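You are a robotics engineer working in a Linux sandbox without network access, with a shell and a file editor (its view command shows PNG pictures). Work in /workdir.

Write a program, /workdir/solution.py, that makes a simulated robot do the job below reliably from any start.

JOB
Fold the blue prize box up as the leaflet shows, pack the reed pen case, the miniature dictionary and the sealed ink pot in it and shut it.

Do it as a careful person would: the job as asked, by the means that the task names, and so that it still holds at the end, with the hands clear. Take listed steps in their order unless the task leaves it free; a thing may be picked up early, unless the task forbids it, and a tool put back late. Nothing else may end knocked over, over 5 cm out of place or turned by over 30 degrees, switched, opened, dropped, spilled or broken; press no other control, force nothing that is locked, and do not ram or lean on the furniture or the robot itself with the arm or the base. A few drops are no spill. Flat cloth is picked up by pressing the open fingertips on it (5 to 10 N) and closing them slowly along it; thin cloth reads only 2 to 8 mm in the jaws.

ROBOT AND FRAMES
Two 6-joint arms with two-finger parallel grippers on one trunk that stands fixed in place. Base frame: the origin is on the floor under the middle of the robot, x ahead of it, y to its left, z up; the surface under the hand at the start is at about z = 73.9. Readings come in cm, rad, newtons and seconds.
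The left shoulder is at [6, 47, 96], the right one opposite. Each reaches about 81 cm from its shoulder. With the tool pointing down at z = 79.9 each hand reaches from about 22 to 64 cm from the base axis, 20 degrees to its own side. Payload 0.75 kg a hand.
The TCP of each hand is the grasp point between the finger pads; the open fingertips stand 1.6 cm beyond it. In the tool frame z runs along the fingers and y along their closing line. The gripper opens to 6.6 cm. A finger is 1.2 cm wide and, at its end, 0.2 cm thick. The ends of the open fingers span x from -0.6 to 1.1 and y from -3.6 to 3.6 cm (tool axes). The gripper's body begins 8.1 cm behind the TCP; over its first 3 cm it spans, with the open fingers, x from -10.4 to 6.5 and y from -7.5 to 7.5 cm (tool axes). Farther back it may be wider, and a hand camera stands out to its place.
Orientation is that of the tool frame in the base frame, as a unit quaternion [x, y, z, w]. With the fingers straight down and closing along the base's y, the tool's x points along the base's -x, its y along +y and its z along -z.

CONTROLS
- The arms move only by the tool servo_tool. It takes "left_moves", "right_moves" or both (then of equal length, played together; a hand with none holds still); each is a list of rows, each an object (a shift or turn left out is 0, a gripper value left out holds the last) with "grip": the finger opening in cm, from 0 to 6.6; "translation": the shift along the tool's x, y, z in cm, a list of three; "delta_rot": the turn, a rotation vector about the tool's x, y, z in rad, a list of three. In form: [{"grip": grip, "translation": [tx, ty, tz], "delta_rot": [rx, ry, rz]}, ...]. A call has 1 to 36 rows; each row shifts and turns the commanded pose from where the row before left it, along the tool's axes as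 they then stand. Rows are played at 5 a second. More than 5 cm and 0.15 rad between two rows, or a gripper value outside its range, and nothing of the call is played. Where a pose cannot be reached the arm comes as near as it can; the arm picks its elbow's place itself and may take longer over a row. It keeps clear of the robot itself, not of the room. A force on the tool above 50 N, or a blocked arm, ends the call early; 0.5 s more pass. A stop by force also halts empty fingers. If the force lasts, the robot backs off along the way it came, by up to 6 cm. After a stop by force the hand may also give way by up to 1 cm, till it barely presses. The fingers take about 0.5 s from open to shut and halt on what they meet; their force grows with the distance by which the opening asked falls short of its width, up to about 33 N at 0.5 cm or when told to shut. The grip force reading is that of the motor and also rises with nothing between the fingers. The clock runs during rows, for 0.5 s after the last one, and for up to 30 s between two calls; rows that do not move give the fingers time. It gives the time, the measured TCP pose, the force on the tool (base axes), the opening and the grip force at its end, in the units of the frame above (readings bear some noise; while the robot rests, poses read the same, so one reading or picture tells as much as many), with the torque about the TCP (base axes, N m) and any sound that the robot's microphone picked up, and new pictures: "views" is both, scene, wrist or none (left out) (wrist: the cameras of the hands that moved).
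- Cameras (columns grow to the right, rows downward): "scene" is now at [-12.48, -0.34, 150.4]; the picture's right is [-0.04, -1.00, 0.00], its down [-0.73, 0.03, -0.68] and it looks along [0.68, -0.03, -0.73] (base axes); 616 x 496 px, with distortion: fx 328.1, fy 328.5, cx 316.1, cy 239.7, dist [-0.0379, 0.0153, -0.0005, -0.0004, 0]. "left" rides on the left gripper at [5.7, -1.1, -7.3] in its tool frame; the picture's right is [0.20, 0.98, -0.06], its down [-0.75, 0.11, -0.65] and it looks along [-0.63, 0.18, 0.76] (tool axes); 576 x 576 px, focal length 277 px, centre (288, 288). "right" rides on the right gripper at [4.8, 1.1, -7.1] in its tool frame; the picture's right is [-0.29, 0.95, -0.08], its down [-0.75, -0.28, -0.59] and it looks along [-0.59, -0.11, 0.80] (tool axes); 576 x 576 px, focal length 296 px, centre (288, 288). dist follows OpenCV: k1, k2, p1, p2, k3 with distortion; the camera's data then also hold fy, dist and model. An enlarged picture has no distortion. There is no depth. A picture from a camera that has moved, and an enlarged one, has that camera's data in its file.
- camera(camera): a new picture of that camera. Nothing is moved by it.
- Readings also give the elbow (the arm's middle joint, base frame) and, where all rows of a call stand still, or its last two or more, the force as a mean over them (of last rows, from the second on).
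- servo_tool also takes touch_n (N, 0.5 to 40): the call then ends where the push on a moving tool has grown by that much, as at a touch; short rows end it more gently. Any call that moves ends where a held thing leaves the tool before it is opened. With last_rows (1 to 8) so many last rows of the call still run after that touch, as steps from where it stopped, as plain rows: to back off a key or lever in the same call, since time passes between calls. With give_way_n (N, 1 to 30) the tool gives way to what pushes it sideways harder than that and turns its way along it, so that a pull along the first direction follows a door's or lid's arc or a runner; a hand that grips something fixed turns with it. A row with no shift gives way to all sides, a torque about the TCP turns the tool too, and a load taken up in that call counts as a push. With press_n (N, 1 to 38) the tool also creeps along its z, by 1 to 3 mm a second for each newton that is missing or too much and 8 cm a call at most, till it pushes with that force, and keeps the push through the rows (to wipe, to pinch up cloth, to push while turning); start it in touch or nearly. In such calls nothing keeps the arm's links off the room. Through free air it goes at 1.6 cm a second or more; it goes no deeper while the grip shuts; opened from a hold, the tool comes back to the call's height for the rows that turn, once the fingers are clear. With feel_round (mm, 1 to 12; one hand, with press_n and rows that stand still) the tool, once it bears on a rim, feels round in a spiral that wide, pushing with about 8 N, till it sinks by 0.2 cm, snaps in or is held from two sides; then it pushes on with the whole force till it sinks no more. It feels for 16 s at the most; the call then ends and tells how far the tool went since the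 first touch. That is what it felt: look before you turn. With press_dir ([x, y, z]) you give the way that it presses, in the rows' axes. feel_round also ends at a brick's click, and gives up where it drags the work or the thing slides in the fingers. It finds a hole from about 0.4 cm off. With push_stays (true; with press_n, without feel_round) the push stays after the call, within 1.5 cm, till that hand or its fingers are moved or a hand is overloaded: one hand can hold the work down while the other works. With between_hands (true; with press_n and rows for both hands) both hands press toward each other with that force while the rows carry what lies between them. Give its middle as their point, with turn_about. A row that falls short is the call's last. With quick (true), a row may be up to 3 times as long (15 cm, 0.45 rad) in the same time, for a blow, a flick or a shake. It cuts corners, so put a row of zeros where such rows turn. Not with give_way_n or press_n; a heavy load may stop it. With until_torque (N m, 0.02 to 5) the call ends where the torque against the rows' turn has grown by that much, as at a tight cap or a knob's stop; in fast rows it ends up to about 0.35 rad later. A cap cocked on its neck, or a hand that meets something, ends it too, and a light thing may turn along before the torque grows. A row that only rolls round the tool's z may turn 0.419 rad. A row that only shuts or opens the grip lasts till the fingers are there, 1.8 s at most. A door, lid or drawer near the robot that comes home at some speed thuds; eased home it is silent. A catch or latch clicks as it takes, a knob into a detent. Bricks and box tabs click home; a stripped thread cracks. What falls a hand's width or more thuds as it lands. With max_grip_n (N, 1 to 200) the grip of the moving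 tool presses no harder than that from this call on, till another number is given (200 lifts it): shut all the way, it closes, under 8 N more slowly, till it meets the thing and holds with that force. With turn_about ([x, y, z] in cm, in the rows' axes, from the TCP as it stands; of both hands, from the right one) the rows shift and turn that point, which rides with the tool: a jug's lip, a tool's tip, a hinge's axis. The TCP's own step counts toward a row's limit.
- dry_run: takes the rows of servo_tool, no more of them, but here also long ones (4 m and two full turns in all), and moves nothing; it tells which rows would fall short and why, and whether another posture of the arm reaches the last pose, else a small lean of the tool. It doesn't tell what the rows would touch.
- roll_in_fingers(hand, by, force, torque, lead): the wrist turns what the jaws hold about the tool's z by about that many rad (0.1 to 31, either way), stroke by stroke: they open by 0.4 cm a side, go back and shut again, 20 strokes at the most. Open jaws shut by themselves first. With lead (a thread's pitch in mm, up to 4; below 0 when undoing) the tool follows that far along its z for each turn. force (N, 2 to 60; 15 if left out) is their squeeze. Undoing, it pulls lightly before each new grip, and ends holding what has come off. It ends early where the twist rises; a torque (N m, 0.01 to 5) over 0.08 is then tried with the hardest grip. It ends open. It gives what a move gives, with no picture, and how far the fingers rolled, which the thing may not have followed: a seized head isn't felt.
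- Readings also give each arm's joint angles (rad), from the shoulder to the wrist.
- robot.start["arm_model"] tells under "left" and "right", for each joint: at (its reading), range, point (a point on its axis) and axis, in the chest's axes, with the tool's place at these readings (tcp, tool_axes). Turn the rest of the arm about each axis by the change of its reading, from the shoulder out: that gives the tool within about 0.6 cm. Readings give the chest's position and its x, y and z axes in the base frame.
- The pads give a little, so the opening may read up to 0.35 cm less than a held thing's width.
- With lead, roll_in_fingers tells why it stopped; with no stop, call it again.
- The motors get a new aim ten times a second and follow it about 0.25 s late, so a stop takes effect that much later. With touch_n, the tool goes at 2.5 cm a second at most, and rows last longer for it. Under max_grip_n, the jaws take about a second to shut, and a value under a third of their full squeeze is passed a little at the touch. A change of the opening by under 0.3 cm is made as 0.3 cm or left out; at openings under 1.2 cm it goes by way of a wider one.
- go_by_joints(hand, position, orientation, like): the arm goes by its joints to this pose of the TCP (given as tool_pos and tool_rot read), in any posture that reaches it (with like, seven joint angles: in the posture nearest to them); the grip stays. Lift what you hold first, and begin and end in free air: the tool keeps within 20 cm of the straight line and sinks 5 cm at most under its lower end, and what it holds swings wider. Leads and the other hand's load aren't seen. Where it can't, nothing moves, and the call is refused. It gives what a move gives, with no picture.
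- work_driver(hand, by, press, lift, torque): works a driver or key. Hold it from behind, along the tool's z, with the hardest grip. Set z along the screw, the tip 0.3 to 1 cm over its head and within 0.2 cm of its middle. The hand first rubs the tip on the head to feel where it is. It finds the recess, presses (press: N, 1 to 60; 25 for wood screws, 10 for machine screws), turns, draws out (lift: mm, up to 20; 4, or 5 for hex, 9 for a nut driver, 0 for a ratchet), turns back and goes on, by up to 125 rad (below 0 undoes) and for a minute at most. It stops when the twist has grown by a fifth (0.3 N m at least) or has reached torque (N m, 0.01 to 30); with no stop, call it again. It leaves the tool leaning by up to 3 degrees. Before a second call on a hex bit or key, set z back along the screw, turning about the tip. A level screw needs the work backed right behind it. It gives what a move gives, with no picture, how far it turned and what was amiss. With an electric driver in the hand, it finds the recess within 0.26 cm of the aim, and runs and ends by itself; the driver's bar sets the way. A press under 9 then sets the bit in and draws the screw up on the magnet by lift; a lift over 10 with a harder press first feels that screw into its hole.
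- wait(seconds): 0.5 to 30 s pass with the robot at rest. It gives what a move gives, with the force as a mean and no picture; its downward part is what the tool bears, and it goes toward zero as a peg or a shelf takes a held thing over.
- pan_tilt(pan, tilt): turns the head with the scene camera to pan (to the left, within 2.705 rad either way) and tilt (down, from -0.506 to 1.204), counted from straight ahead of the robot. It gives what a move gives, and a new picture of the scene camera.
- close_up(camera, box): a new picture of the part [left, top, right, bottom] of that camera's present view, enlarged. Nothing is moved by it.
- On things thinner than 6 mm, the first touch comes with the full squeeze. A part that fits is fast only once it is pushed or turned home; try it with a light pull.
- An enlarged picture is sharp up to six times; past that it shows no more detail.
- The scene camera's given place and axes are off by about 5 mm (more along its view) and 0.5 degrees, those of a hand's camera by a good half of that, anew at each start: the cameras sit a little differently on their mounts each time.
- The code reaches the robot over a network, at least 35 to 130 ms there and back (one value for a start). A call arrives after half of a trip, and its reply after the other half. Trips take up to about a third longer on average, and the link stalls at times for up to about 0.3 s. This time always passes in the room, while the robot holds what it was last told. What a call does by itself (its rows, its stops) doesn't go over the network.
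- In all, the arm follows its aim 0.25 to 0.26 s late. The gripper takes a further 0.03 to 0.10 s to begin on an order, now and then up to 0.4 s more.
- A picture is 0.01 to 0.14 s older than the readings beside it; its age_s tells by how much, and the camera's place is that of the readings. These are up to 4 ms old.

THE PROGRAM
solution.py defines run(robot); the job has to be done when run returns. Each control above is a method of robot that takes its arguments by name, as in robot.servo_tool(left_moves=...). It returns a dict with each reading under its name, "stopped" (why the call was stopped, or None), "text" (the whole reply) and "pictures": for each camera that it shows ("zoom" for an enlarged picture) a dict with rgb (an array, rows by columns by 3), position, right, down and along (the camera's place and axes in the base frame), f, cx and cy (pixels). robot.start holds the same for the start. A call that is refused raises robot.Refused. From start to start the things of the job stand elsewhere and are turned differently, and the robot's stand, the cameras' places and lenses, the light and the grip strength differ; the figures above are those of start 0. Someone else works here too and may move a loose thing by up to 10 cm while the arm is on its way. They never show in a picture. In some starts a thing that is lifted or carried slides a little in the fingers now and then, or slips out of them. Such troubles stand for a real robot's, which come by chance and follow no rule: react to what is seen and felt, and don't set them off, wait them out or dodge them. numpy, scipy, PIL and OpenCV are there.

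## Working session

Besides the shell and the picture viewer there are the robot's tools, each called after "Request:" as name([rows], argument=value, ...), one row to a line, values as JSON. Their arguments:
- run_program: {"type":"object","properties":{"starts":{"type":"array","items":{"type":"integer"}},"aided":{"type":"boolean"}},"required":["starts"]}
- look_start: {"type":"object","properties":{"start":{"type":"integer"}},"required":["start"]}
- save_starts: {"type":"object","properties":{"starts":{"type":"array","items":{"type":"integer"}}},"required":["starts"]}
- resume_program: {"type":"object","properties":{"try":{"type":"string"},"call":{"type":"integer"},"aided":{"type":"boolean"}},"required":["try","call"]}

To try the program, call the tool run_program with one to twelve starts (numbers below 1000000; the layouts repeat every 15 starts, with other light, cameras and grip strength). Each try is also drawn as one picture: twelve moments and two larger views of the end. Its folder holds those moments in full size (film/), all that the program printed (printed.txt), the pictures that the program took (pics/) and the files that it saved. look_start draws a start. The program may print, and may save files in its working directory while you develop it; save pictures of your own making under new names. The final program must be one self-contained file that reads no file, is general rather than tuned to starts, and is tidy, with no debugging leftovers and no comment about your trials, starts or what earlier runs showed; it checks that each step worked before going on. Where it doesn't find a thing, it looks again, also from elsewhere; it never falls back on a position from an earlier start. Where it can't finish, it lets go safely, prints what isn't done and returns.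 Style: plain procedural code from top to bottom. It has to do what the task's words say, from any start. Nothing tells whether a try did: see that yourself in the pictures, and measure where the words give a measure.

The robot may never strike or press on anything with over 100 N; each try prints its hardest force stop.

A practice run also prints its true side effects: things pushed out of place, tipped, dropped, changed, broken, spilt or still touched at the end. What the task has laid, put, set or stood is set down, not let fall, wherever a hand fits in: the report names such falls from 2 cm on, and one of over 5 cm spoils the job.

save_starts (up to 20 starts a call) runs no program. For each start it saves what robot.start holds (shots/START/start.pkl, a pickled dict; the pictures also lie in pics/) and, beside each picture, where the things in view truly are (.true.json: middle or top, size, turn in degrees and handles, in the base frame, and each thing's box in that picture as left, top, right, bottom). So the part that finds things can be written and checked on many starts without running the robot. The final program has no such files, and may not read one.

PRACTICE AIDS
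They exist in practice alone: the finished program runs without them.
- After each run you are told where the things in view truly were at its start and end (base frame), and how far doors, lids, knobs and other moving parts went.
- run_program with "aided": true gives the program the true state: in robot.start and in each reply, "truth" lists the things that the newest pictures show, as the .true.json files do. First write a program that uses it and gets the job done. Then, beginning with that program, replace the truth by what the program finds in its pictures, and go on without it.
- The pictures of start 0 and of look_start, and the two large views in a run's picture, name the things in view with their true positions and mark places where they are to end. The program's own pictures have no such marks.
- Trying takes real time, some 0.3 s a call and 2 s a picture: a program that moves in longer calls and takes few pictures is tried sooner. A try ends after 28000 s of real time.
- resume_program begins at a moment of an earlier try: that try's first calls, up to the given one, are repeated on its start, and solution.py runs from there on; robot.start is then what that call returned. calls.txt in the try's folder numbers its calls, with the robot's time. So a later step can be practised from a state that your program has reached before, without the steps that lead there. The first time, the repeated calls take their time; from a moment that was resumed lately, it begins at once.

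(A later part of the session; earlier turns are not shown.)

```bash
cd /workdir && cat dev/fold.py
```

```text
from pack import *
# ---------------------------------------------------------------- folding

UPRIGHT = aim(0, 0, 0)
SIDE_WALL = dict(hand='right', length=4.32, start=(-4, aim(90, 0, 0), 32), hold=(4.8, aim(-80, 28, 180)),
                 push=(-3.2, aim(90, 18, 180), 16), bend=151, want=86, least=76)
WING = dict(hand='left', length=3.5, start=(19, aim(-90, 0, 0), 30), hold=(11.4, aim(90, 29, 90)),
            push=(19.5, aim(-90, 18, 180), 12), bend=157, want=91, least=85)
WALLS = dict(far=SIDE_WALL, near=SIDE_WALL, far_wing=WING, near_wing=WING,
             flap=dict(WING, start=(0, UPRIGHT, 30), push=(0, aim(-90, 15, -90), 12), bend=99, want=59, least=48),
             inner=dict(hand='right', length=4.12, start=(0, UPRIGHT, 42)))


def on_table(place):
    return pose(None, (*place, S['box'][2, 3]))


def slide_blank():
    """Slides the blank under two fingertips to where both arms reach it well."""
    def tips(B, z, force=0):
        return {h: key(inv(S['box']) @ leaned(h, B @ pose(aim(-90 * s, 18, -90 * s), (0, 8 + 9.5 * s, z))), 0, -force * Z)
                for h, s in SIDE.items()}

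    target = on_table(WORK)
    if apart(S['box'], target) > 2.5:
        reach(tips(S['box'], 1.5), within=0.4)
        B = S['box']
        keys = [tips(B, 0.6), tips(B, 0.25, 9)] + [tips(between(B, target, t), 0.25, 9) for t in np.linspace(0.2, 1, 5)]
        work({h: [k[h] for k in keys] for h in SIDE}, 0.6)
        move({h: [key(pose(None, gap(arm['goal'], tip_of(h))[:3] * [1, 1, 0]) @ arm['goal'], push=arm['push'])] for h, arm in ARM.items()}, 0.3)
        work({h: [tips(target, 0.35)[h], tips(target, 2)[h]] for h in SIDE}, 0.6)
        S['box'] = target
        inspect(*SIDE)
    return apart(S['box'], target) <= 2.5


def crease_frame(name, along=0):
    """On a flat crease: x toward the panel's free edge, z up."""
    _, point, axis, _ = PANELS[name]
    axis = np.array([*axis, 0.])
    return pose(np.stack([np.cross(Z, axis), -axis, Z], 1), np.array([*point, 0.]) + along * abs(axis))


def pad(C, R, x, z, width):
    """The pose that has the tip of the outer finger's pad at x, z of a crease's frame; with the width negative, the inner's."""
    return pose(R, apply(C, [x, 0, z]) - np.sign(R[:, 1] @ C[:3, 0]) * R[:, 1] * width / 2)


def tilted(C, tilt, R=UPRIGHT):
    return rotm(np.radians(tilt) * C[:3, 1]) @ R


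def outer_spot(name, v, **angles):
    """Where a spot on a panel's outer face goes, as x, z in the frame of the front or back crease."""
    p = apply(frames(angles)[name], [0, v, -HALF])
    return np.array([p[1] * np.sign(v) - 6.65, p[2]])


def start_fold(name):
    """One fingertip presses on the card behind the crease, the other squeezes the edge, and the hand rolls."""
    if S['angles'][name] > 12:
        return True
    h, (along, plumb, roll), x = WALLS[name]['hand'], WALLS[name]['start'], WALLS[name]['length'] - 6.1

    def at(tilt, x, z, width):
        C = crease_frame(name, along)
        return pad(C, tilted(C, tilt, plumb @ ry(np.radians(lean))), x, z + 0.45 * abs(sin(lean)), -width)

    aside(OTHER[h])
    persist(slide_blank)
    for lean in sorted(range(-25, 26), key=abs):
        if min(spare(h, S['box'] @ at(tilt, x, 0, 6)) for tilt in (4.5, -roll)) > 1.8:
            break
    reach({h: key(at(4.5, x, 1.4, 6.6), 6.6)}, within=0.15)
    expect(**{name: (0, 19, 38)})
    work({h: [at(4.5, x, 0.7, 6.6), key(at(4.5, x, 0.45, 6.6), push=-Z)] + [key(at(4.5, x + 0.3, 0.35, 5.6), 5.6, -Z)] * 3
          + [key(at(4.5 - 1.5 * k, x + 0.3, 0.25, 5.6), push=-24 * k * Z) for k in (0.25, 0.5, 0.75, 1)]}, 0.3)
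    work({h: [key(at(tilt, x + 0.45, 0.25, 5.3), 3, -24 * Z) for tilt in [3, 3, 3, 2, 1, *np.linspace(0, -roll, 14)]]}, max_grip_n=12)
    move({h: [key(tip_of(h), width_of(h)), key(tip_of(h), 6.6)]}, max_grip_n=200)
    work({h: [at(-roll / 2, x, 4, 6.6)]})
    return inspect(h)[name] > 12


def fold_wall(name):
    """One finger scoops the lifted edge up and bends it well past its angle, since the card springs back."""
    persist(start_fold, name)
    wall = WALLS[name]
    h, length, (along, upright, force) = wall['hand'], wall['length'], wall['push']
    hold(OTHER[h], *wall['hold'])
    C = crease_frame(name, along)
    R, way = tilted(C, 5, upright), []
    for a in np.linspace(S['angles'][name], wall['bend'] + S['extra'].get(name, 0), 18):
        x, z = (length * cos(a), length * sin(a) - 1.3) if a < 90 else ((length - 1.3) * cos(a), (length - 1.3) * sin(a))
        way.append(pad(C, R, x + HALF * sin(a) - 0.2 * max(cos(a), 0), max(z - HALF * cos(a), 0.4), 6.6))
    reach({h: key(pad(C, R, length + 0.7, 0.4, 6.6), 6.6)})
    expect(**{name: (0, wall['want'], 110)}, **{ear: (-24, -10, 0) for ear in HINGES if PANELS[ear][0] == name})
    work({h: way}, 0.6, max_grip_n=200)
    insist(h, force)
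    wait(7)
    work({h: way[:6:-2]})
    angle = inspect(h)[name]
    if angle > wall['want'] - 25:
        S['extra'][name] = min(S['extra'].get(name, 0) + (wall['want'] - angle) / 0.6, 18)
    return angle > wall['least']


def fold_ear(name):
    """Breaks the crease by the ear's low corner, then pinches the ear toward the side, which the other finger backs."""
    wall, h = PANELS[name][0], 'right' if name.endswith('fe') else 'left'
    side, end = (1 if wall == 'far' else -1), SIDE[h]

    def at(u, v, z, width, force=0):
        return key(pose(aim(-90 * end, 25 + 7 * end, 180), (side * (u - width / 2), end * (6.33 + v), z)), width, -end * force * Y)

    hold(OTHER[h], *(SIDE_WALL['hold'] if h == 'right' else (-10, aim(80, 18, 180))))
    first = S['angles'][name]
    reach({h: at(11.2, 4, 1, 4.4) if first < 45 else at(10, 5, 1.5, 4.3)})
    expect(**{name: (-20, 86, 120), wall: (66, S['angles'][wall], 100)})
    if first < 45:
        work({h: [at(8.9 - 3.8 * sin(a), 4 * cos(a) + 0.5 * sin(a), 1.1, 3.8, 3 * sin(a)) for a in range(0, 111, 10)]}, 0.7)
        work({h: [at(5.3, 3, 1.4, 4.3), at(6.5, 5, 1.5, 4.3), at(10, 5, 1.5, 4.3)]}, 1.2)
    way = [at(10, 2.6, 1.5, 4.3), at(10, 0, 1.8, 5, 3)]
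    for a in np.linspace(100, 140, 9):
        outer = np.interp(a, [100, 130], [9.9, 9.05])
        way.append(at(outer, 3.6 * cos(a), 0.015 * a + 0.4, outer - 8.65 + 3.6 * sin(a), 4))
    work({h: way}, 0.5)
    wait(7)
    work({h: way[::-1]}, 0.8)
    return inspect(h)[name] > 70


def raise_front():
    """Scoops the front wall up by its inner half and holds it upright."""
    persist(start_fold, 'inner')
    hold('left', 2.2, aim(-90, 40, -90))
    C = crease_frame('front')
    R = tilted(C, 45)
    way = [pad(C, R, 8.3, 0.65, 6.6)]
    for a in np.linspace(2, 92, 16):
        width, spot = np.interp(a, [30, 80], [6.6, 3]), outer_spot('inner', -14.64, front=a, top=4 + 0.15 * a, inner=22 + 0.2 * a)
        way.append(key(pad(C, R, *spot, width), width, 3 * C[:3, :3] @ [-sin(1.5 * a), 0, cos(1.5 * a)]))
    reach({'right': key(pad(C, R, 10, 0.7, 6.6), 6.6)}, within=0.15)
    expect(front=(0, 52, 80), top=(8, 10, 12), inner=(0, 25, 60))
    work({'right': way}, 0.6)
    wait(7)
    work({'right': way[:6:-2]})
    return inspect('right')['front'] > 38


def roll_front():
    """Rolls the inner wall over the ears, pinches the double wall and rocks it till the tabs click into the floor."""
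    hold('left', 2.2, aim(-90, 40, -90))
    C, (front, top, inner) = crease_frame('front'), (S['angles'][name] for name in ('front', 'top', 'inner'))
    first = min(front + top + inner, 170)
    slopes = [first - 27, *(first + (190 - first) * np.array([0, 0.37, 0.77, 1])), 238, 270]
    tables = [front - 14, front, 70, 83, 86, 88, 90], [top - 6, *(top + (42 - top) * np.array([0, 0.31, 0.72, 1])), 54, 70]

    def at(slope):
        front, top = (np.interp(slope, slopes, table) for table in tables)
        x, z = outer_spot('inner', -14.74, front=front, top=top, inner=slope - front - top)
        x += np.interp(slope, [170, 230], [0.3, 0])
        tilt, width = (np.degrees(np.arctan2(z - 1.5, 0.2 - x)), np.hypot(z - 1.5, 0.2 - x)) if slope > 190 else (40, 4.6)
        push = np.interp(slope, [87, 190], [0, 4]) * C[:3, :3] @ [-0.5 * max(sin(slope), 0), 0, cos(min(slope, 180))]
        return key(pad(C, tilted(C, tilt), x, z, -width), width, push)

    def pinch(tilt, grip):
        return key(pose(tilted(C, tilt), (0, -6.33, z)), grip, -4 * Z)

    reach({'right': at(slopes[0])})
    expect(front=(30, 90, 94), top=(10, 36, 40), inner=(20, 72, 76))
    work({'right': [at(a) for a in np.linspace(slopes[0], 180, 13)[1:]]}, 0.6)
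    work({'right': [at(a) for a in range(185, 256, 5)]}, 0.3, max_grip_n=20)
    z = tip_of('right')[2, 3] - S['box'][2, 3]
    work({'right': [pinch(6, 0)] * 5}, max_grip_n=200)
    aside('left')
    rock, clicks = [pinch(a, 0) for a in range(5, -10, -1)], S['clicks']
    work({'right': rock})
    for _ in range(6):
        work({'right': [pinch(-9, 1.4)] * 3 + [pinch(6, 1.4)] * 2 + [pinch(6, 0)] * 4 + rock})
        if S['clicks'] > clicks:
            break
    work({'right': [pinch(0, 6.6)] * 4})
    if inspect('right')['front'] < 80:
        return False
    S['angles'].update(dict.fromkeys(('front', 'top', 'inner', 'far', 'near', 'far_fe', 'near_fe'), 90))
    return True


def wall_grip(grip, B=np.eye(4), force=0, z=2.8):
    return key(B @ pose(UPRIGHT, (0, -6.32, z)), grip, -force * Z)


def take_box_to(place):
    """Grips the front wall and slides the box by it."""
    reach({'right': wall_grip(3.5)})
    work({'right': [wall_grip(0.5)] * 5 + [wall_grip(0.5, inv(S['box']) @ on_table(place))] * 2}, 0.8, turn=0.04, max_grip_n=20)
    S['box'] = on_table(place)


def let_wall_go():
    work({'right': [wall_grip(0.5)] * 3 + [wall_grip(3.5)] * 3 + [wall_grip(3.5, z=7)]}, max_grip_n=200)


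def slide_box(place):
    look()
    if apart(S['box'], on_table(place)) > 2.5:
        take_box_to(place)
        let_wall_go()
        inspect('right')
    return apart(S['box'], on_table(place)) <= 2.5


def raise_back():
    """Tips the box by its front wall, so that a finger gets under the lid, and holds the back wall upright."""
    inspect(*SIDE)
    take_box_to(PACK)
    edge = pose(None, (0, -6.8, -HALF))
    work({'right': [wall_grip(0.5, edge @ pose(rotm(0.16 * X)) @ inv(edge))]}, 0.8, turn=0.03)
    C = crease_frame('back')
    R = tilted(C, 45)
    travel({'left': boxed(key(pad(C, R, 21, 4, 6.6), 6.6))}, 11)
    expect(back=(0, 46, 80))
    work({'left': [pad(C, R, 18, 1, 6.6), pad(C, R, 14.6, 0.9, 6.6)]}, 0.8)
    work({'right': [wall_grip(0.5, force=5)]}, turn=0.03)
    way = [pad(C, R, *outer_spot('lid', 20.95, back=a, lid=4 + 0.1 * a), 6.6) for a in np.linspace(8, 90, 14)]
    work({'left': way}, 1)
    wait(7)
    work({'left': way[:4:-1]})
    let_wall_go()
    work({'left': [way[5] @ pose(None, -7 * Z)]})
    return inspect(*SIDE)['back'] > 30


def lower_lid():
    """The right hand holds the box by a side, while the left pushes the lid over till its wings are inside."""
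    C, back, lid = crease_frame('back'), S['angles']['back'], S['angles']['lid']

    def side_grip(grip, out=0, force=0):
        return key(pose(aim(90, 35, 0), (-8.7, -3, 3)) @ pose(None, -out * Z), grip, -force * Z)

    def at(back, lid, force=0):
        width, tilt = np.interp(back + lid, [60, 118], [2, 6.3]), np.interp(back + lid, [66, 116], [58, 40])
        return key(pad(C, tilted(C, tilt), *outer_spot('lid', 16.45, back=back, lid=lid), -width - 0.3), width, -force * Z)

    way = [at(a, max(lid, np.interp(a, [38, 70, 80, 88], [0, 10, 16, 26]))) for a in np.linspace(back - 8, 88, 7)]
    reach({'right': side_grip(2.5), 'left': key(pose(None, 9 * Y) @ way[0][0], way[0][1])})
    expect(back=(30, 55, 94), lid=(0, 35, 96))
    work({'right': [side_grip(0)] * 4 + [side_grip(0, 0, 8)]}, max_grip_n=15)
    work({'left': way + [at(90, max(lid, 36)), at(90, max(lid, 44))]}, 0.6)
    work({'right': [side_grip(0)] * 3 + [side_grip(2.5)] * 3 + [side_grip(2.5, 10)]}, max_grip_n=200)
    work({'left': [at(90, 55, 2), at(90, 61, 2)]}, 0.4)


def astride(*stations):
    """Waypoints through stations, each the place of the lower fingertip and the angle at which the upper one holds the lid."""
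    C, way = crease_frame('back'), []
    pairs = [np.r_[low, outer_spot('lid', 21, back=89, lid=lid) - low] for low, lid in stations]
    for a, b in zip(pairs[:1] + pairs, pairs):
        for x, z, across, up in np.linspace(a, b, 2 + int(abs(b - a).max() / 0.3))[1:]:
            width = np.hypot(across, up)
            way.append(key(pad(C, tilted(C, -np.degrees(np.arctan2(up, across))), x, z, -width), width))
    return way


def tuck_flap():
    """The left hand backs the box. One finger of the right bends the flap, and the other leads the lid down."""
    def at(lid, flap, slack=0):
        return outer_spot('flap', 25.85, back=89, lid=lid, flap=flap), lid - slack

    aside('right')
    S['angles'].update(back=89, lid=59)
    look(lid=(44, 70), far_wing=(0, 100), near_wing=(0, 100))
    lid, flap = S['angles']['lid'], S['angles']['flap']
    reach({'right': astride(at(lid - 6, flap, 8))[0]}, 13, within=0.15)
    expect(back=(30, 87, 94), lid=(0, 68, 96), flap=(-20, 90, 100))
    work({'right': astride(at(lid, flap, 8), at(61, 80, 4), at(63, 98, 2))}, 0.4)
    look(lid=(54, 80))
    work({'right': astride(at(65, 112))}, 0.2, within=0.2)
    work({'right': astride(at(65, 112), at(75, 112), at(75, 112, -4), ((-12.85, 5.6), 82), ((-14.6, 5.3), 84))}, 0.4)


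def shut_lid():
    def on_lid(lid):
        return (-15.4, 19.7 - 0.175 * lid), lid

    inspect(*SIDE)
    persist(slide_box, PACK)
    if S['angles']['back'] + S['angles']['lid'] < 164:
        lower_lid()
        tuck_flap()
    else:
        reach({'right': astride(on_lid(70))[0]})
    expect(back=(30, 87, 94), lid=(0, 94, 98), flap=(-20, 86, 100), far_wing=(-10, 90, 100), near_wing=(-10, 90, 100))
    work({'right': astride(on_lid(85), on_lid(92))}, 0.3)
    move({'right': [key(ARM['right']['goal'], push=-2 * Z)]})
    wait(8)
    work({'left': [pose(None, Y + Z) @ inv(S['box']) @ ARM['left']['goal']]})
    aside('left')
    work({'right': astride(on_lid(84))}, 0.3)
    rest()
    wait(3)
    angles = inspect()
    return angles['back'] + angles['lid'] > 176 and min(angles[name] for name in ('back', 'flap', 'far_wing', 'near_wing')) > 60
```

```bash
cd /workdir && cat dev/model.py dev/kin.py dev/ctl.py
```

```text
import re
from itertools import product

import cv2
import numpy as np
from scipy.ndimage import binary_opening
from scipy.optimize import least_squares
from scipy.spatial.transform import Rotation as Rot

X, Y, Z = np.eye(3)


# ---------------------------------------------------------------- poses

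def rotm(w):
    return cv2.Rodrigues(np.asarray(w, float))[0]


def rotv(R):
    return Rot.from_matrix(R).as_rotvec()


def rz(a):
    c, s = np.cos(a), np.sin(a)
    return np.array([[c, -s, 0], [s, c, 0], [0, 0, 1.]])


def ry(a):
    c, s = np.cos(a), np.sin(a)
    return np.array([[c, 0, s], [0, 1., 0], [-s, 0, c]])


def pose(R=None, p=(0, 0, 0)):
    T = np.eye(4)
    T[:3, 3] = p
    if R is not None:
        T[:3, :3] = R
    return T


def inv(T):
    return pose(T[:3, :3].T, -T[:3, :3].T @ T[:3, 3])


def apply(T, P):
    return np.asarray(P, float) @ T[:3, :3].T + T[:3, 3]


def nudge(x):
    return pose(rotm(x[3:6]), x[:3])


def gap(A, B):
    return np.r_[A[:3, 3] - B[:3, 3], rotv(A[:3, :3] @ B[:3, :3].T)]


def unit(v):
    return v / (np.linalg.norm(v, axis=-1, keepdims=True) + 1e-12)


def yaw_of(T):
    return np.degrees(np.arctan2(T[1, 0], T[0, 0]))


def sin(deg):
    return np.sin(np.radians(deg))


def cos(deg):
    return np.cos(np.radians(deg))


# ---------------------------------------------------------------- the box
# Box frame: origin in the middle of the floor's card, x to the far side, y to the lid, z up.

HALF = 0.15


def mirrored(half):
    return half + [(-u, v) for u, v in half[::-1]]


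def make_panels():
    """name: (parent, point of the crease, direction of the crease, outline on the flat blank)"""
    panels = {
        'floor': (None, None, None, mirrored([(8.65, -6.65), (8.65, 6.65)])),
        'front': ('floor', (0, -6.65), (-1, 0), mirrored([(8.79, -10.97), (8.79, -6.65)])),
        'top': ('front', (0, -10.97), (-1, 0), mirrored([(8.39, -11.64), (8.39, -10.97)])),
        'inner': ('top', (0, -11.64), (-1, 0), mirrored([(8.07, -15.76), (8.39, -11.64)])),
        'back': ('floor', (0, 6.65), (1, 0), mirrored([(8.66, 6.65), (8.66, 10.95)])),
        'lid': ('back', (0, 10.95), (1, 0), mirrored([(8.3, 10.95), (8.3, 23.25)])),
        'flap': ('lid', (0, 23.25), (1, 0), mirrored([(7.77, 23.25), (6.56, 26.78)]))}
    for s, side in ((1, 'far'), (-1, 'near')):
        for name, parent, point, axis, outline in (
                (side, 'floor', (s * 8.65, 0), (0, -s), [(8.65, -6.33), (12.97, -6.33), (12.97, 6.33), (8.65, 6.33)]),
                (side + '_fe', side, (0, -6.33), (-1, 0),
                 [(9.0, -11.92), (11.78, -11.92), (12.78, -9.93), (12.78, -6.33), (9.0, -6.33)]),
                (side + '_be', side, (0, 6.33), (1, 0),
                 [(9.0, 6.33), (12.78, 6.33), (12.78, 9.37), (11.78, 11.37), (9.0, 11.37)]),
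                (side + '_wing', 'lid', (s * 8.22, 0), (0, -s),
                 [(8.22, 11.6), (9.0, 11.8), (9.72, 12.35), (10.7, 13.52), (11.72, 15.45), (11.72, 21.27), (8.22, 22.66)])):
            panels[name] = (parent, point, axis, [(s * u, v) for u, v in outline][::s])
    return panels


PANELS = make_panels()
NAMES = list(PANELS)
HINGES = NAMES[1:]


def prism(outline, low, high):
    """Planes (n, d) with n.p + d <= 0 inside; the two faces come first."""
    a = np.array(outline, float)
    e = np.roll(a, -1, 0) - a
    n = unit(np.c_[e[:, 1], -e[:, 0]])
    planes = np.r_[[[0, 0, 1, -high], [0, 0, -1, low]], np.c_[n, 0 * a[:, 0], -(n * a).sum(1)]]
    return np.r_[planes, np.repeat(planes[-1:], 10 - len(planes), 0)]


SOLIDS = np.array([prism(PANELS[n][3], -HALF, HALF) for n in NAMES])


def make_rims(step=0.4):
    """Points along the panels' borders on both faces (panel, place, direction), and which planes of SOLIDS are blue."""
    rows, blue = [], np.ones(SOLIDS.shape[:2], bool)
    for i, name in enumerate(NAMES):
        outline = np.c_[PANELS[name][3], np.zeros(len(PANELS[name][3]))]
        for j, (a, b) in enumerate(zip(outline, np.roll(outline, -1, 0))):
            count, d = int(np.linalg.norm(b - a) / step), unit(b - a)
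            blue[i, j + 2] = (SOLIDS @ np.r_[(a + b) / 2 + 0.1 * np.cross(d, Z), 1] <= 0).all(1).any()
            for t in (np.arange(count) + .5) / max(count, 1):
                p = a + t * (b - a)
                tab = 0.41 * (name == 'inner' and p[1] < -15 and 3.05 < abs(p[0]) < 6.45)
                rows += [np.r_[i, p + [0, -tab, z], d] for z in (HALF, -HALF)]
    rows = np.array(rows)
    return rows[:, 0].astype(int), rows[:, 1:4], rows[:, 4:], blue


RIM_PANEL, RIM_POINT, RIM_ALONG, BLUE = make_rims()


def hangs_on(name, hinge):
    return name is not None and (name == hinge or hangs_on(PANELS[name][0], hinge))


CARRIED = {h: np.array([hangs_on(n, h) for n in NAMES]) for h in NAMES}


def frames(angles):
    """Each panel's move from the flat blank, for crease angles in degrees."""
    F = {'floor': np.eye(4)}
    for name in HINGES:
        parent, point, axis, _ = PANELS[name]
        R, p = rotm(np.radians(angles.get(name, 0)) * np.array([*axis, 0.])), np.array([*point, 0.])
        F[name] = F[parent] @ pose(R, p - R @ p)
    return F


def corners(B, angles, names=NAMES):
    F = frames(angles)
    return np.concatenate([apply(B @ F[n], np.c_[PANELS[n][3], np.zeros(len(PANELS[n][3]))]) for n in names])


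from model import *
# ---------------------------------------------------------------- the arms

SIDE = {'left': 1, 'right': -1}
LOW = np.array([-3.054, -1.815, 0.035, -3.054, -1.833, -3.054])
HIGH = np.array([3.054, 1.222, 3.107, 3.054, 2.199, 3.054])
LINKS = np.array([[0, 0, 0], [5.96, 0, 30], [0, 0, 20], [0, 0, 10], [0, 0, 10.47], [0, 0, 9.5]])
WEIGHTS = np.array([0, 0.078, 0.032, 0.04, 0.04, 0.03])
STIFFNESS = np.array([190, 265, 227, 78, 37, 10.4])
TIP = pose(None, [0.3, 0, 1.78])


def shoulder(h):
    return np.array([6., 47 * SIDE[h], 96])


def chain(h, q):
    """The tool's pose, the joints' axes and points, and gravity's torque on each joint."""
    R, p, axes, points = np.eye(3), shoulder(h), [], []
    for j in range(6):
        pitch = j in (1, 2, 4)
        axes.append(R[:, 1 if pitch else 2])
        points.append(p)
        R = R @ (ry(q[j]) if pitch else rz(q[j]))
        p = p + R @ LINKS[j]
    axes, points = np.array(axes), np.array(points)
    middles = (points + np.r_[points[1:], [p]]) / 2
    levers = np.array([WEIGHTS[j:] @ (middles[j:] - points[j]) for j in range(6)])
    return pose(R, p), axes, points, axes[:, 1] * levers[:, 0] - axes[:, 0] * levers[:, 1]


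def fk(h, q):
    return chain(h, q)[0]


def spare(h, tip):
    """How much farther out the wrist could go for this pose of the fingertips."""
    w = apply(tip, [-0.3, 0, -21.75]) - shoulder(h)
    farthest = 30.1 + np.sqrt(max(900 - (w[2] - 5.4) ** 2, 0)) if w[2] < 5.4 else np.sqrt(60.3 ** 2 - w[2] ** 2)
    return farthest - 0.4 - np.hypot(*w[:2])


def ik(h, T, like=None):
    upper, kink = np.hypot(5.96, 30), np.arctan2(5.96, 30)
    w = apply(T, [0, 0, -19.97]) - shoulder(h)
    bend = np.arccos(np.clip((w @ w - upper ** 2 - 900) / (60 * upper), -1, 1))
    waist = np.arctan2(w[1], w[0])
    lift = np.arctan2(np.hypot(*w[:2]), w[2]) - np.arctan2(30 * np.sin(bend), upper + 30 * np.cos(bend)) - kink
    M = (rz(waist) @ ry(lift + bend + kink)).T @ T[:3, :3]
    q = np.array([waist, lift, bend + kink, np.arctan2(M[1, 2], M[0, 2]), np.arccos(np.clip(M[2, 2], -1, 1)),
                  np.arctan2(M[2, 1], -M[2, 0])])
    if like is None:
        return q
    ways = [like + (v - like + np.pi) % (2 * np.pi) - np.pi for v in (q, q * [1, 1, 1, 1, -1, 1] + [0, 0, 0, np.pi, 0, np.pi])]
    return min(ways, key=lambda v: abs(v - like).sum())


def joints(reply, h):
    s = -SIDE[h]
    return np.array(reply[h + '_joint angles'])[[0, 1, 3, 4, 5, 6]] * [s, 1, 1, s, 1, s]


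def read_tool(reply, h):
    return pose(Rot.from_quat(reply[h + '_tool_rot']).as_matrix(), reply[h + '_tool_pos'])


def joint_errors(h, q, errors):
    """errors: six zero offsets, then the sag of shoulder, elbow and wrist under load, then the last joint's play."""
    load = chain(h, q)[3]
    return errors[:6] + load * errors[[6, 6, 7, 8, 8, 8]] + np.r_[np.zeros(5), errors[9] * np.tanh(10 * fk(h, q)[2, 1])]


def true_tool(reply, h, errors):
    q = joints(reply, h)
    T = fk(h, q + joint_errors(h, q, errors))
    T[:3, 3] += np.array(reply[h + '_tool_pos']) - fk(h, q)[:3, 3]
    return T


def aim(heading, lean, roll=0):
    """Fingers leaning from straight down toward a heading; at roll 0 they close level, the camera underneath."""
    return rz(np.radians(heading)) @ ry(np.radians(180 - lean)) @ rz(np.radians(roll))


from see import *
# ---------------------------------------------------------------- moving

S = {}
ARM = {}
RESTS = ((29, 42, 100, 0), (38, 36, 108, -20), (26, 24, 104, -40))


def begin(robot):
    S.update(robot=robot, reply=robot.start, scene=np.eye(4), card={}, angles=dict.fromkeys(HINGES, 0), things={}, moved={}, extra={}, clicks=0)
    S['box'] = pose(None, 74 * Z)
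    for h in SIDE:
        T = read_tool(robot.start, h)
        ARM[h] = dict(errors=np.zeros(10), command=T, goal=T @ TIP, q=joints(robot.start, h), way=np.zeros(6, int),
                      trim=np.zeros(6), grip=robot.start[h + '_width'], views=[], run=np.zeros(6), push=np.zeros(3), load=None, post=None,
                      lag=np.radians([[0] * 6, [0.17, 0.5, 0.6, 0.17, 0.1, 0.2], [-0.17, -1.3, -0.2, -0.17, -0.3, -0.2]]),
                      mount=inv(T) @ cam_pose(robot.start['pictures'][h]))


def tip_of(h):
    return true_tool(S['reply'], h, ARM[h]['errors']) @ TIP


def width_of(h):
    return S['reply'][h + '_width']


def lag_scale(h, q):
    return np.array([1, np.clip(chain(h, q)[3][1] / 6.5, 0.3, 1.4), 1, 1, 1, 1])


def reachable(h, tip, margin=0.):
    """The same pose, drawn toward the shoulder as far as the arm needs."""
    inward = unit((shoulder(h) - apply(tip, [-0.3, 0, -21.75])) * [1, 1, 0])
    return pose(None, inward * max(0, margin - spare(h, tip))) @ tip


def key(tip, grip=None, push=(0, 0, 0)):
    """A waypoint: the fingertips' pose, the opening, and the force they are to exert there."""
    return tip, grip, np.array(push, float)


def as_key(point):
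    return point if isinstance(point, tuple) else key(point)


def command_for(h, goal, grip, push):
    """The command for a true pose of the fingertips; it leads each joint by what its friction holds back."""
    arm = ARM[h]
    q = ik(h, reachable(h, goal) @ inv(TIP), arm['q'] + arm['errors'][:6])
    _, axes, points, _ = chain(h, q)
    q += np.cross(axes, goal[:3, 3] - points) @ push / 100 / STIFFNESS - joint_errors(h, q, arm['errors'])
    way = np.where(abs(q - arm['q']) > 3e-4, np.sign(q - arm['q']), arm['way']).astype(int)
    arm['trim'] *= (way == arm['way']) * np.exp(-abs(q - arm['q']) / 0.1)
    arm['run'] = np.where(way == arm['way'], arm['run'], 0) + abs(q - arm['q'])
    arm.update(q=q, way=way, goal=goal, grip=grip, push=push, post=None)
    lead = arm['lag'][way, range(6)] * lag_scale(h, q) + arm['trim']
    return fk(h, np.clip(q + lead, LOW + 0.005, HIGH - 0.005)), grip


def between(A, B, t):
    return pose(A[:3, :3] @ rotm(t * rotv(A[:3, :3].T @ B[:3, :3])), A[:3, 3] + t * (B[:3, 3] - A[:3, 3]))


def shares(spans, step, turn):
    count = max(max(1, np.ceil(np.linalg.norm(d[:3]) / step), np.ceil(np.linalg.norm(d[3:]) / turn)) for d in spans)
    return np.arange(1, count + 1) / count


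def row_to(h, T, grip):
    step = inv(ARM[h]['command']) @ T
    ARM[h]['command'] = T
    return {'translation': step[:3, 3].tolist(), 'delta_rot': rotv(step[:3, :3]).tolist(), 'grip': float(grip)}


def send(commands, **options):
    """Plays commands; card that gives way between the jaws reads as a lost hold, which is no reason to stop."""
    moments = list(zip(*commands.values()))
    while moments:
        rows, played = {h: [] for h in commands}, []
        for i, moment in enumerate(moments):
            parts = shares([gap(T, ARM[h]['command']) for h, (T, _) in zip(rows, moment)], 4.9, 0.147)
            if len(played) + len(parts) > 36:
                break
            played += [i + (t == 1) for t in parts]
            for h, (T, grip) in zip(rows, moment):
                start = ARM[h]['command']
                rows[h] += [row_to(h, between(start, T, t), grip) for t in parts]
        S['reply'] = reply = S['robot'].servo_tool(**{h + '_moves': r for h, r in rows.items()}, **options)
        S['clicks'] += reply['text'].count('click')
        done = played[-1]
        if reply['stopped'] or 'out of reach' in reply['text']:
            lost = 'held thing' in reply['text']
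            harmless = lost and all(ARM[h]['load'] is None for h in rows)
            for h in SIDE:
                ARM[h].update(command=read_tool(reply, h), load=None if lost else ARM[h]['load'])
                if h not in rows or not harmless:
                    ARM[h].update(goal=tip_of(h), q=joints(reply, h), way=np.zeros(6, int), trim=np.zeros(6), push=np.zeros(3), post=None)
            if not harmless:
                raise RuntimeError(reply['stopped'] or 'a pose is out of reach')
            row = re.search(r'row (\d+)', reply['text'])
            done = max(1, played[min(int(row[1]), len(played)) - 1] - 1) if row else done
        moments = moments[done:]


def move(paths, step=2.5, turn=0.11, within=None, **options):
    """Moves fingertips through poses or waypoints, both hands in time with each other."""
    rows = {h: [] for h in paths}
    for i in range(max(map(len, paths.values()))):
        legs = {h: as_key(path[min(i, len(path) - 1)]) for h, path in paths.items()}
        parts = shares([gap(leg[0], ARM[h]['goal']) for h, leg in legs.items()], step, turn)
        for h, (goal, grip, push) in legs.items():
            start, before, grip = ARM[h]['goal'], ARM[h]['push'], ARM[h]['grip'] if grip is None else grip
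            rows[h] += [command_for(h, between(start, goal, t), grip, before + t * (push - before)) for t in parts]
    send(rows, **options)
    if within:
        settle(list(paths), within)


def settle(hands, within):
    """In free air: learns the joints' lag and works the rest of the error off."""
    for attempt in range(4):
        rows = {}
        for h in hands:
            arm = ARM[h]
            error = arm['q'] - joints(S['reply'], h)
            if attempt == 0:
                learn = 0.35 * np.clip(error, -0.01, 0.01) * (arm['run'] > 0.03)
                arm['lag'][arm['way'], range(6)] += learn / lag_scale(h, arm['q'])
                arm['trim'] -= learn
            if np.linalg.norm(gap(arm['goal'], tip_of(h))[:3]) > within:
                off = abs(error) * [50, 50, 35, 15, 20, 4] > 0.4 * within
                way = np.where(off, np.sign(error), arm['way']).astype(int)
                arm['trim'] = np.clip(np.where(way == arm['way'], arm['trim'] + 0.9 * error * off, 0), -0.015, 0.015)
                arm['way'] = way
                rows[h] = [command_for(h, arm['goal'], arm['grip'], arm['push'])]
        if not rows:
            break
        send(rows)


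def insist(h, limit, within=0.15):
    """Against a load: pushes harder, up to a limit, till the fingertips are where they should be."""
    arm = ARM[h]
    for _ in range(3):
        error = gap(arm['goal'], tip_of(h))[:3]
        if np.linalg.norm(error) < within or np.linalg.norm(arm['push']) > limit - 0.1:
            break
        _, axes, points, _ = chain(h, arm['q'])
        J = np.cross(axes, arm['goal'][:3, 3] - points)
        push = arm['push'] + np.linalg.solve(J.T / STIFFNESS @ J / 100, error)
        move({h: [key(arm['goal'], push=push * min(1, limit / np.linalg.norm(push)))]})


def wait(seconds):
    S['reply'] = S['robot'].wait(seconds=seconds)


def raised(tip, height):
    return pose(tip[:3, :3], [*tip[:2, 3], max(tip[2, 3], S['box'][2, 3] + height)])


def leaned(h, tip, axis=None, margin=1.8):
    """The pose turned about the fingertips, as little as brings the wrist within easy reach."""
    inward = np.cross(Z, unit((shoulder(h) - tip[:3, 3]) * [1, 1, 0]))
    axis = inward if axis is None else axis * (axis @ inward)
    for a in np.radians(np.arange(0, 32, 0.5)):
        turned = pose(rotm(a * axis) @ tip[:3, :3], tip[:3, 3])
        if spare(h, turned) >= margin:
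            break
    return turned


def clear_height():
    return max(8, corners(np.eye(4), S['angles'])[:, 2].max() + 3)


def travel(goals, height=None, within=0.25):
    """Takes any push off, then goes up, across and down to waypoints."""
    paths, height = {}, height or clear_height()
    for h, (goal, grip, _) in goals.items():
        here, push = ARM[h]['goal'], ARM[h]['push']
        ease = [key(here, push=k * push) for k in (0.6, 0.3, 0, 0)] + [pose(None, Z) @ here] if push.any() else []
        a, b = (ik(h, reachable(h, raised(tip, height)) @ inv(TIP)) for tip in (here, goal))
        way = [raised(fk(h, a + t * (b - a)) @ TIP, height) for t in np.linspace(0, 1, 5)]
        paths[h] = ease + way[:1] + [key(tip, grip) for tip in way[1:] + [goal]]
    move(paths, step=3, turn=0.14, within=within)


def rest(hands=SIDE, place=RESTS[0]):
    x, y, z, heading = place
    goals = {h: key(pose(aim(heading * SIDE[h], 0), [x, y * SIDE[h], z]), 6.6) for h in hands if ARM[h]['post'] != place}
    if goals:
        travel(goals, within=9)
    for h in hands:
        ARM[h]['post'] = place
```

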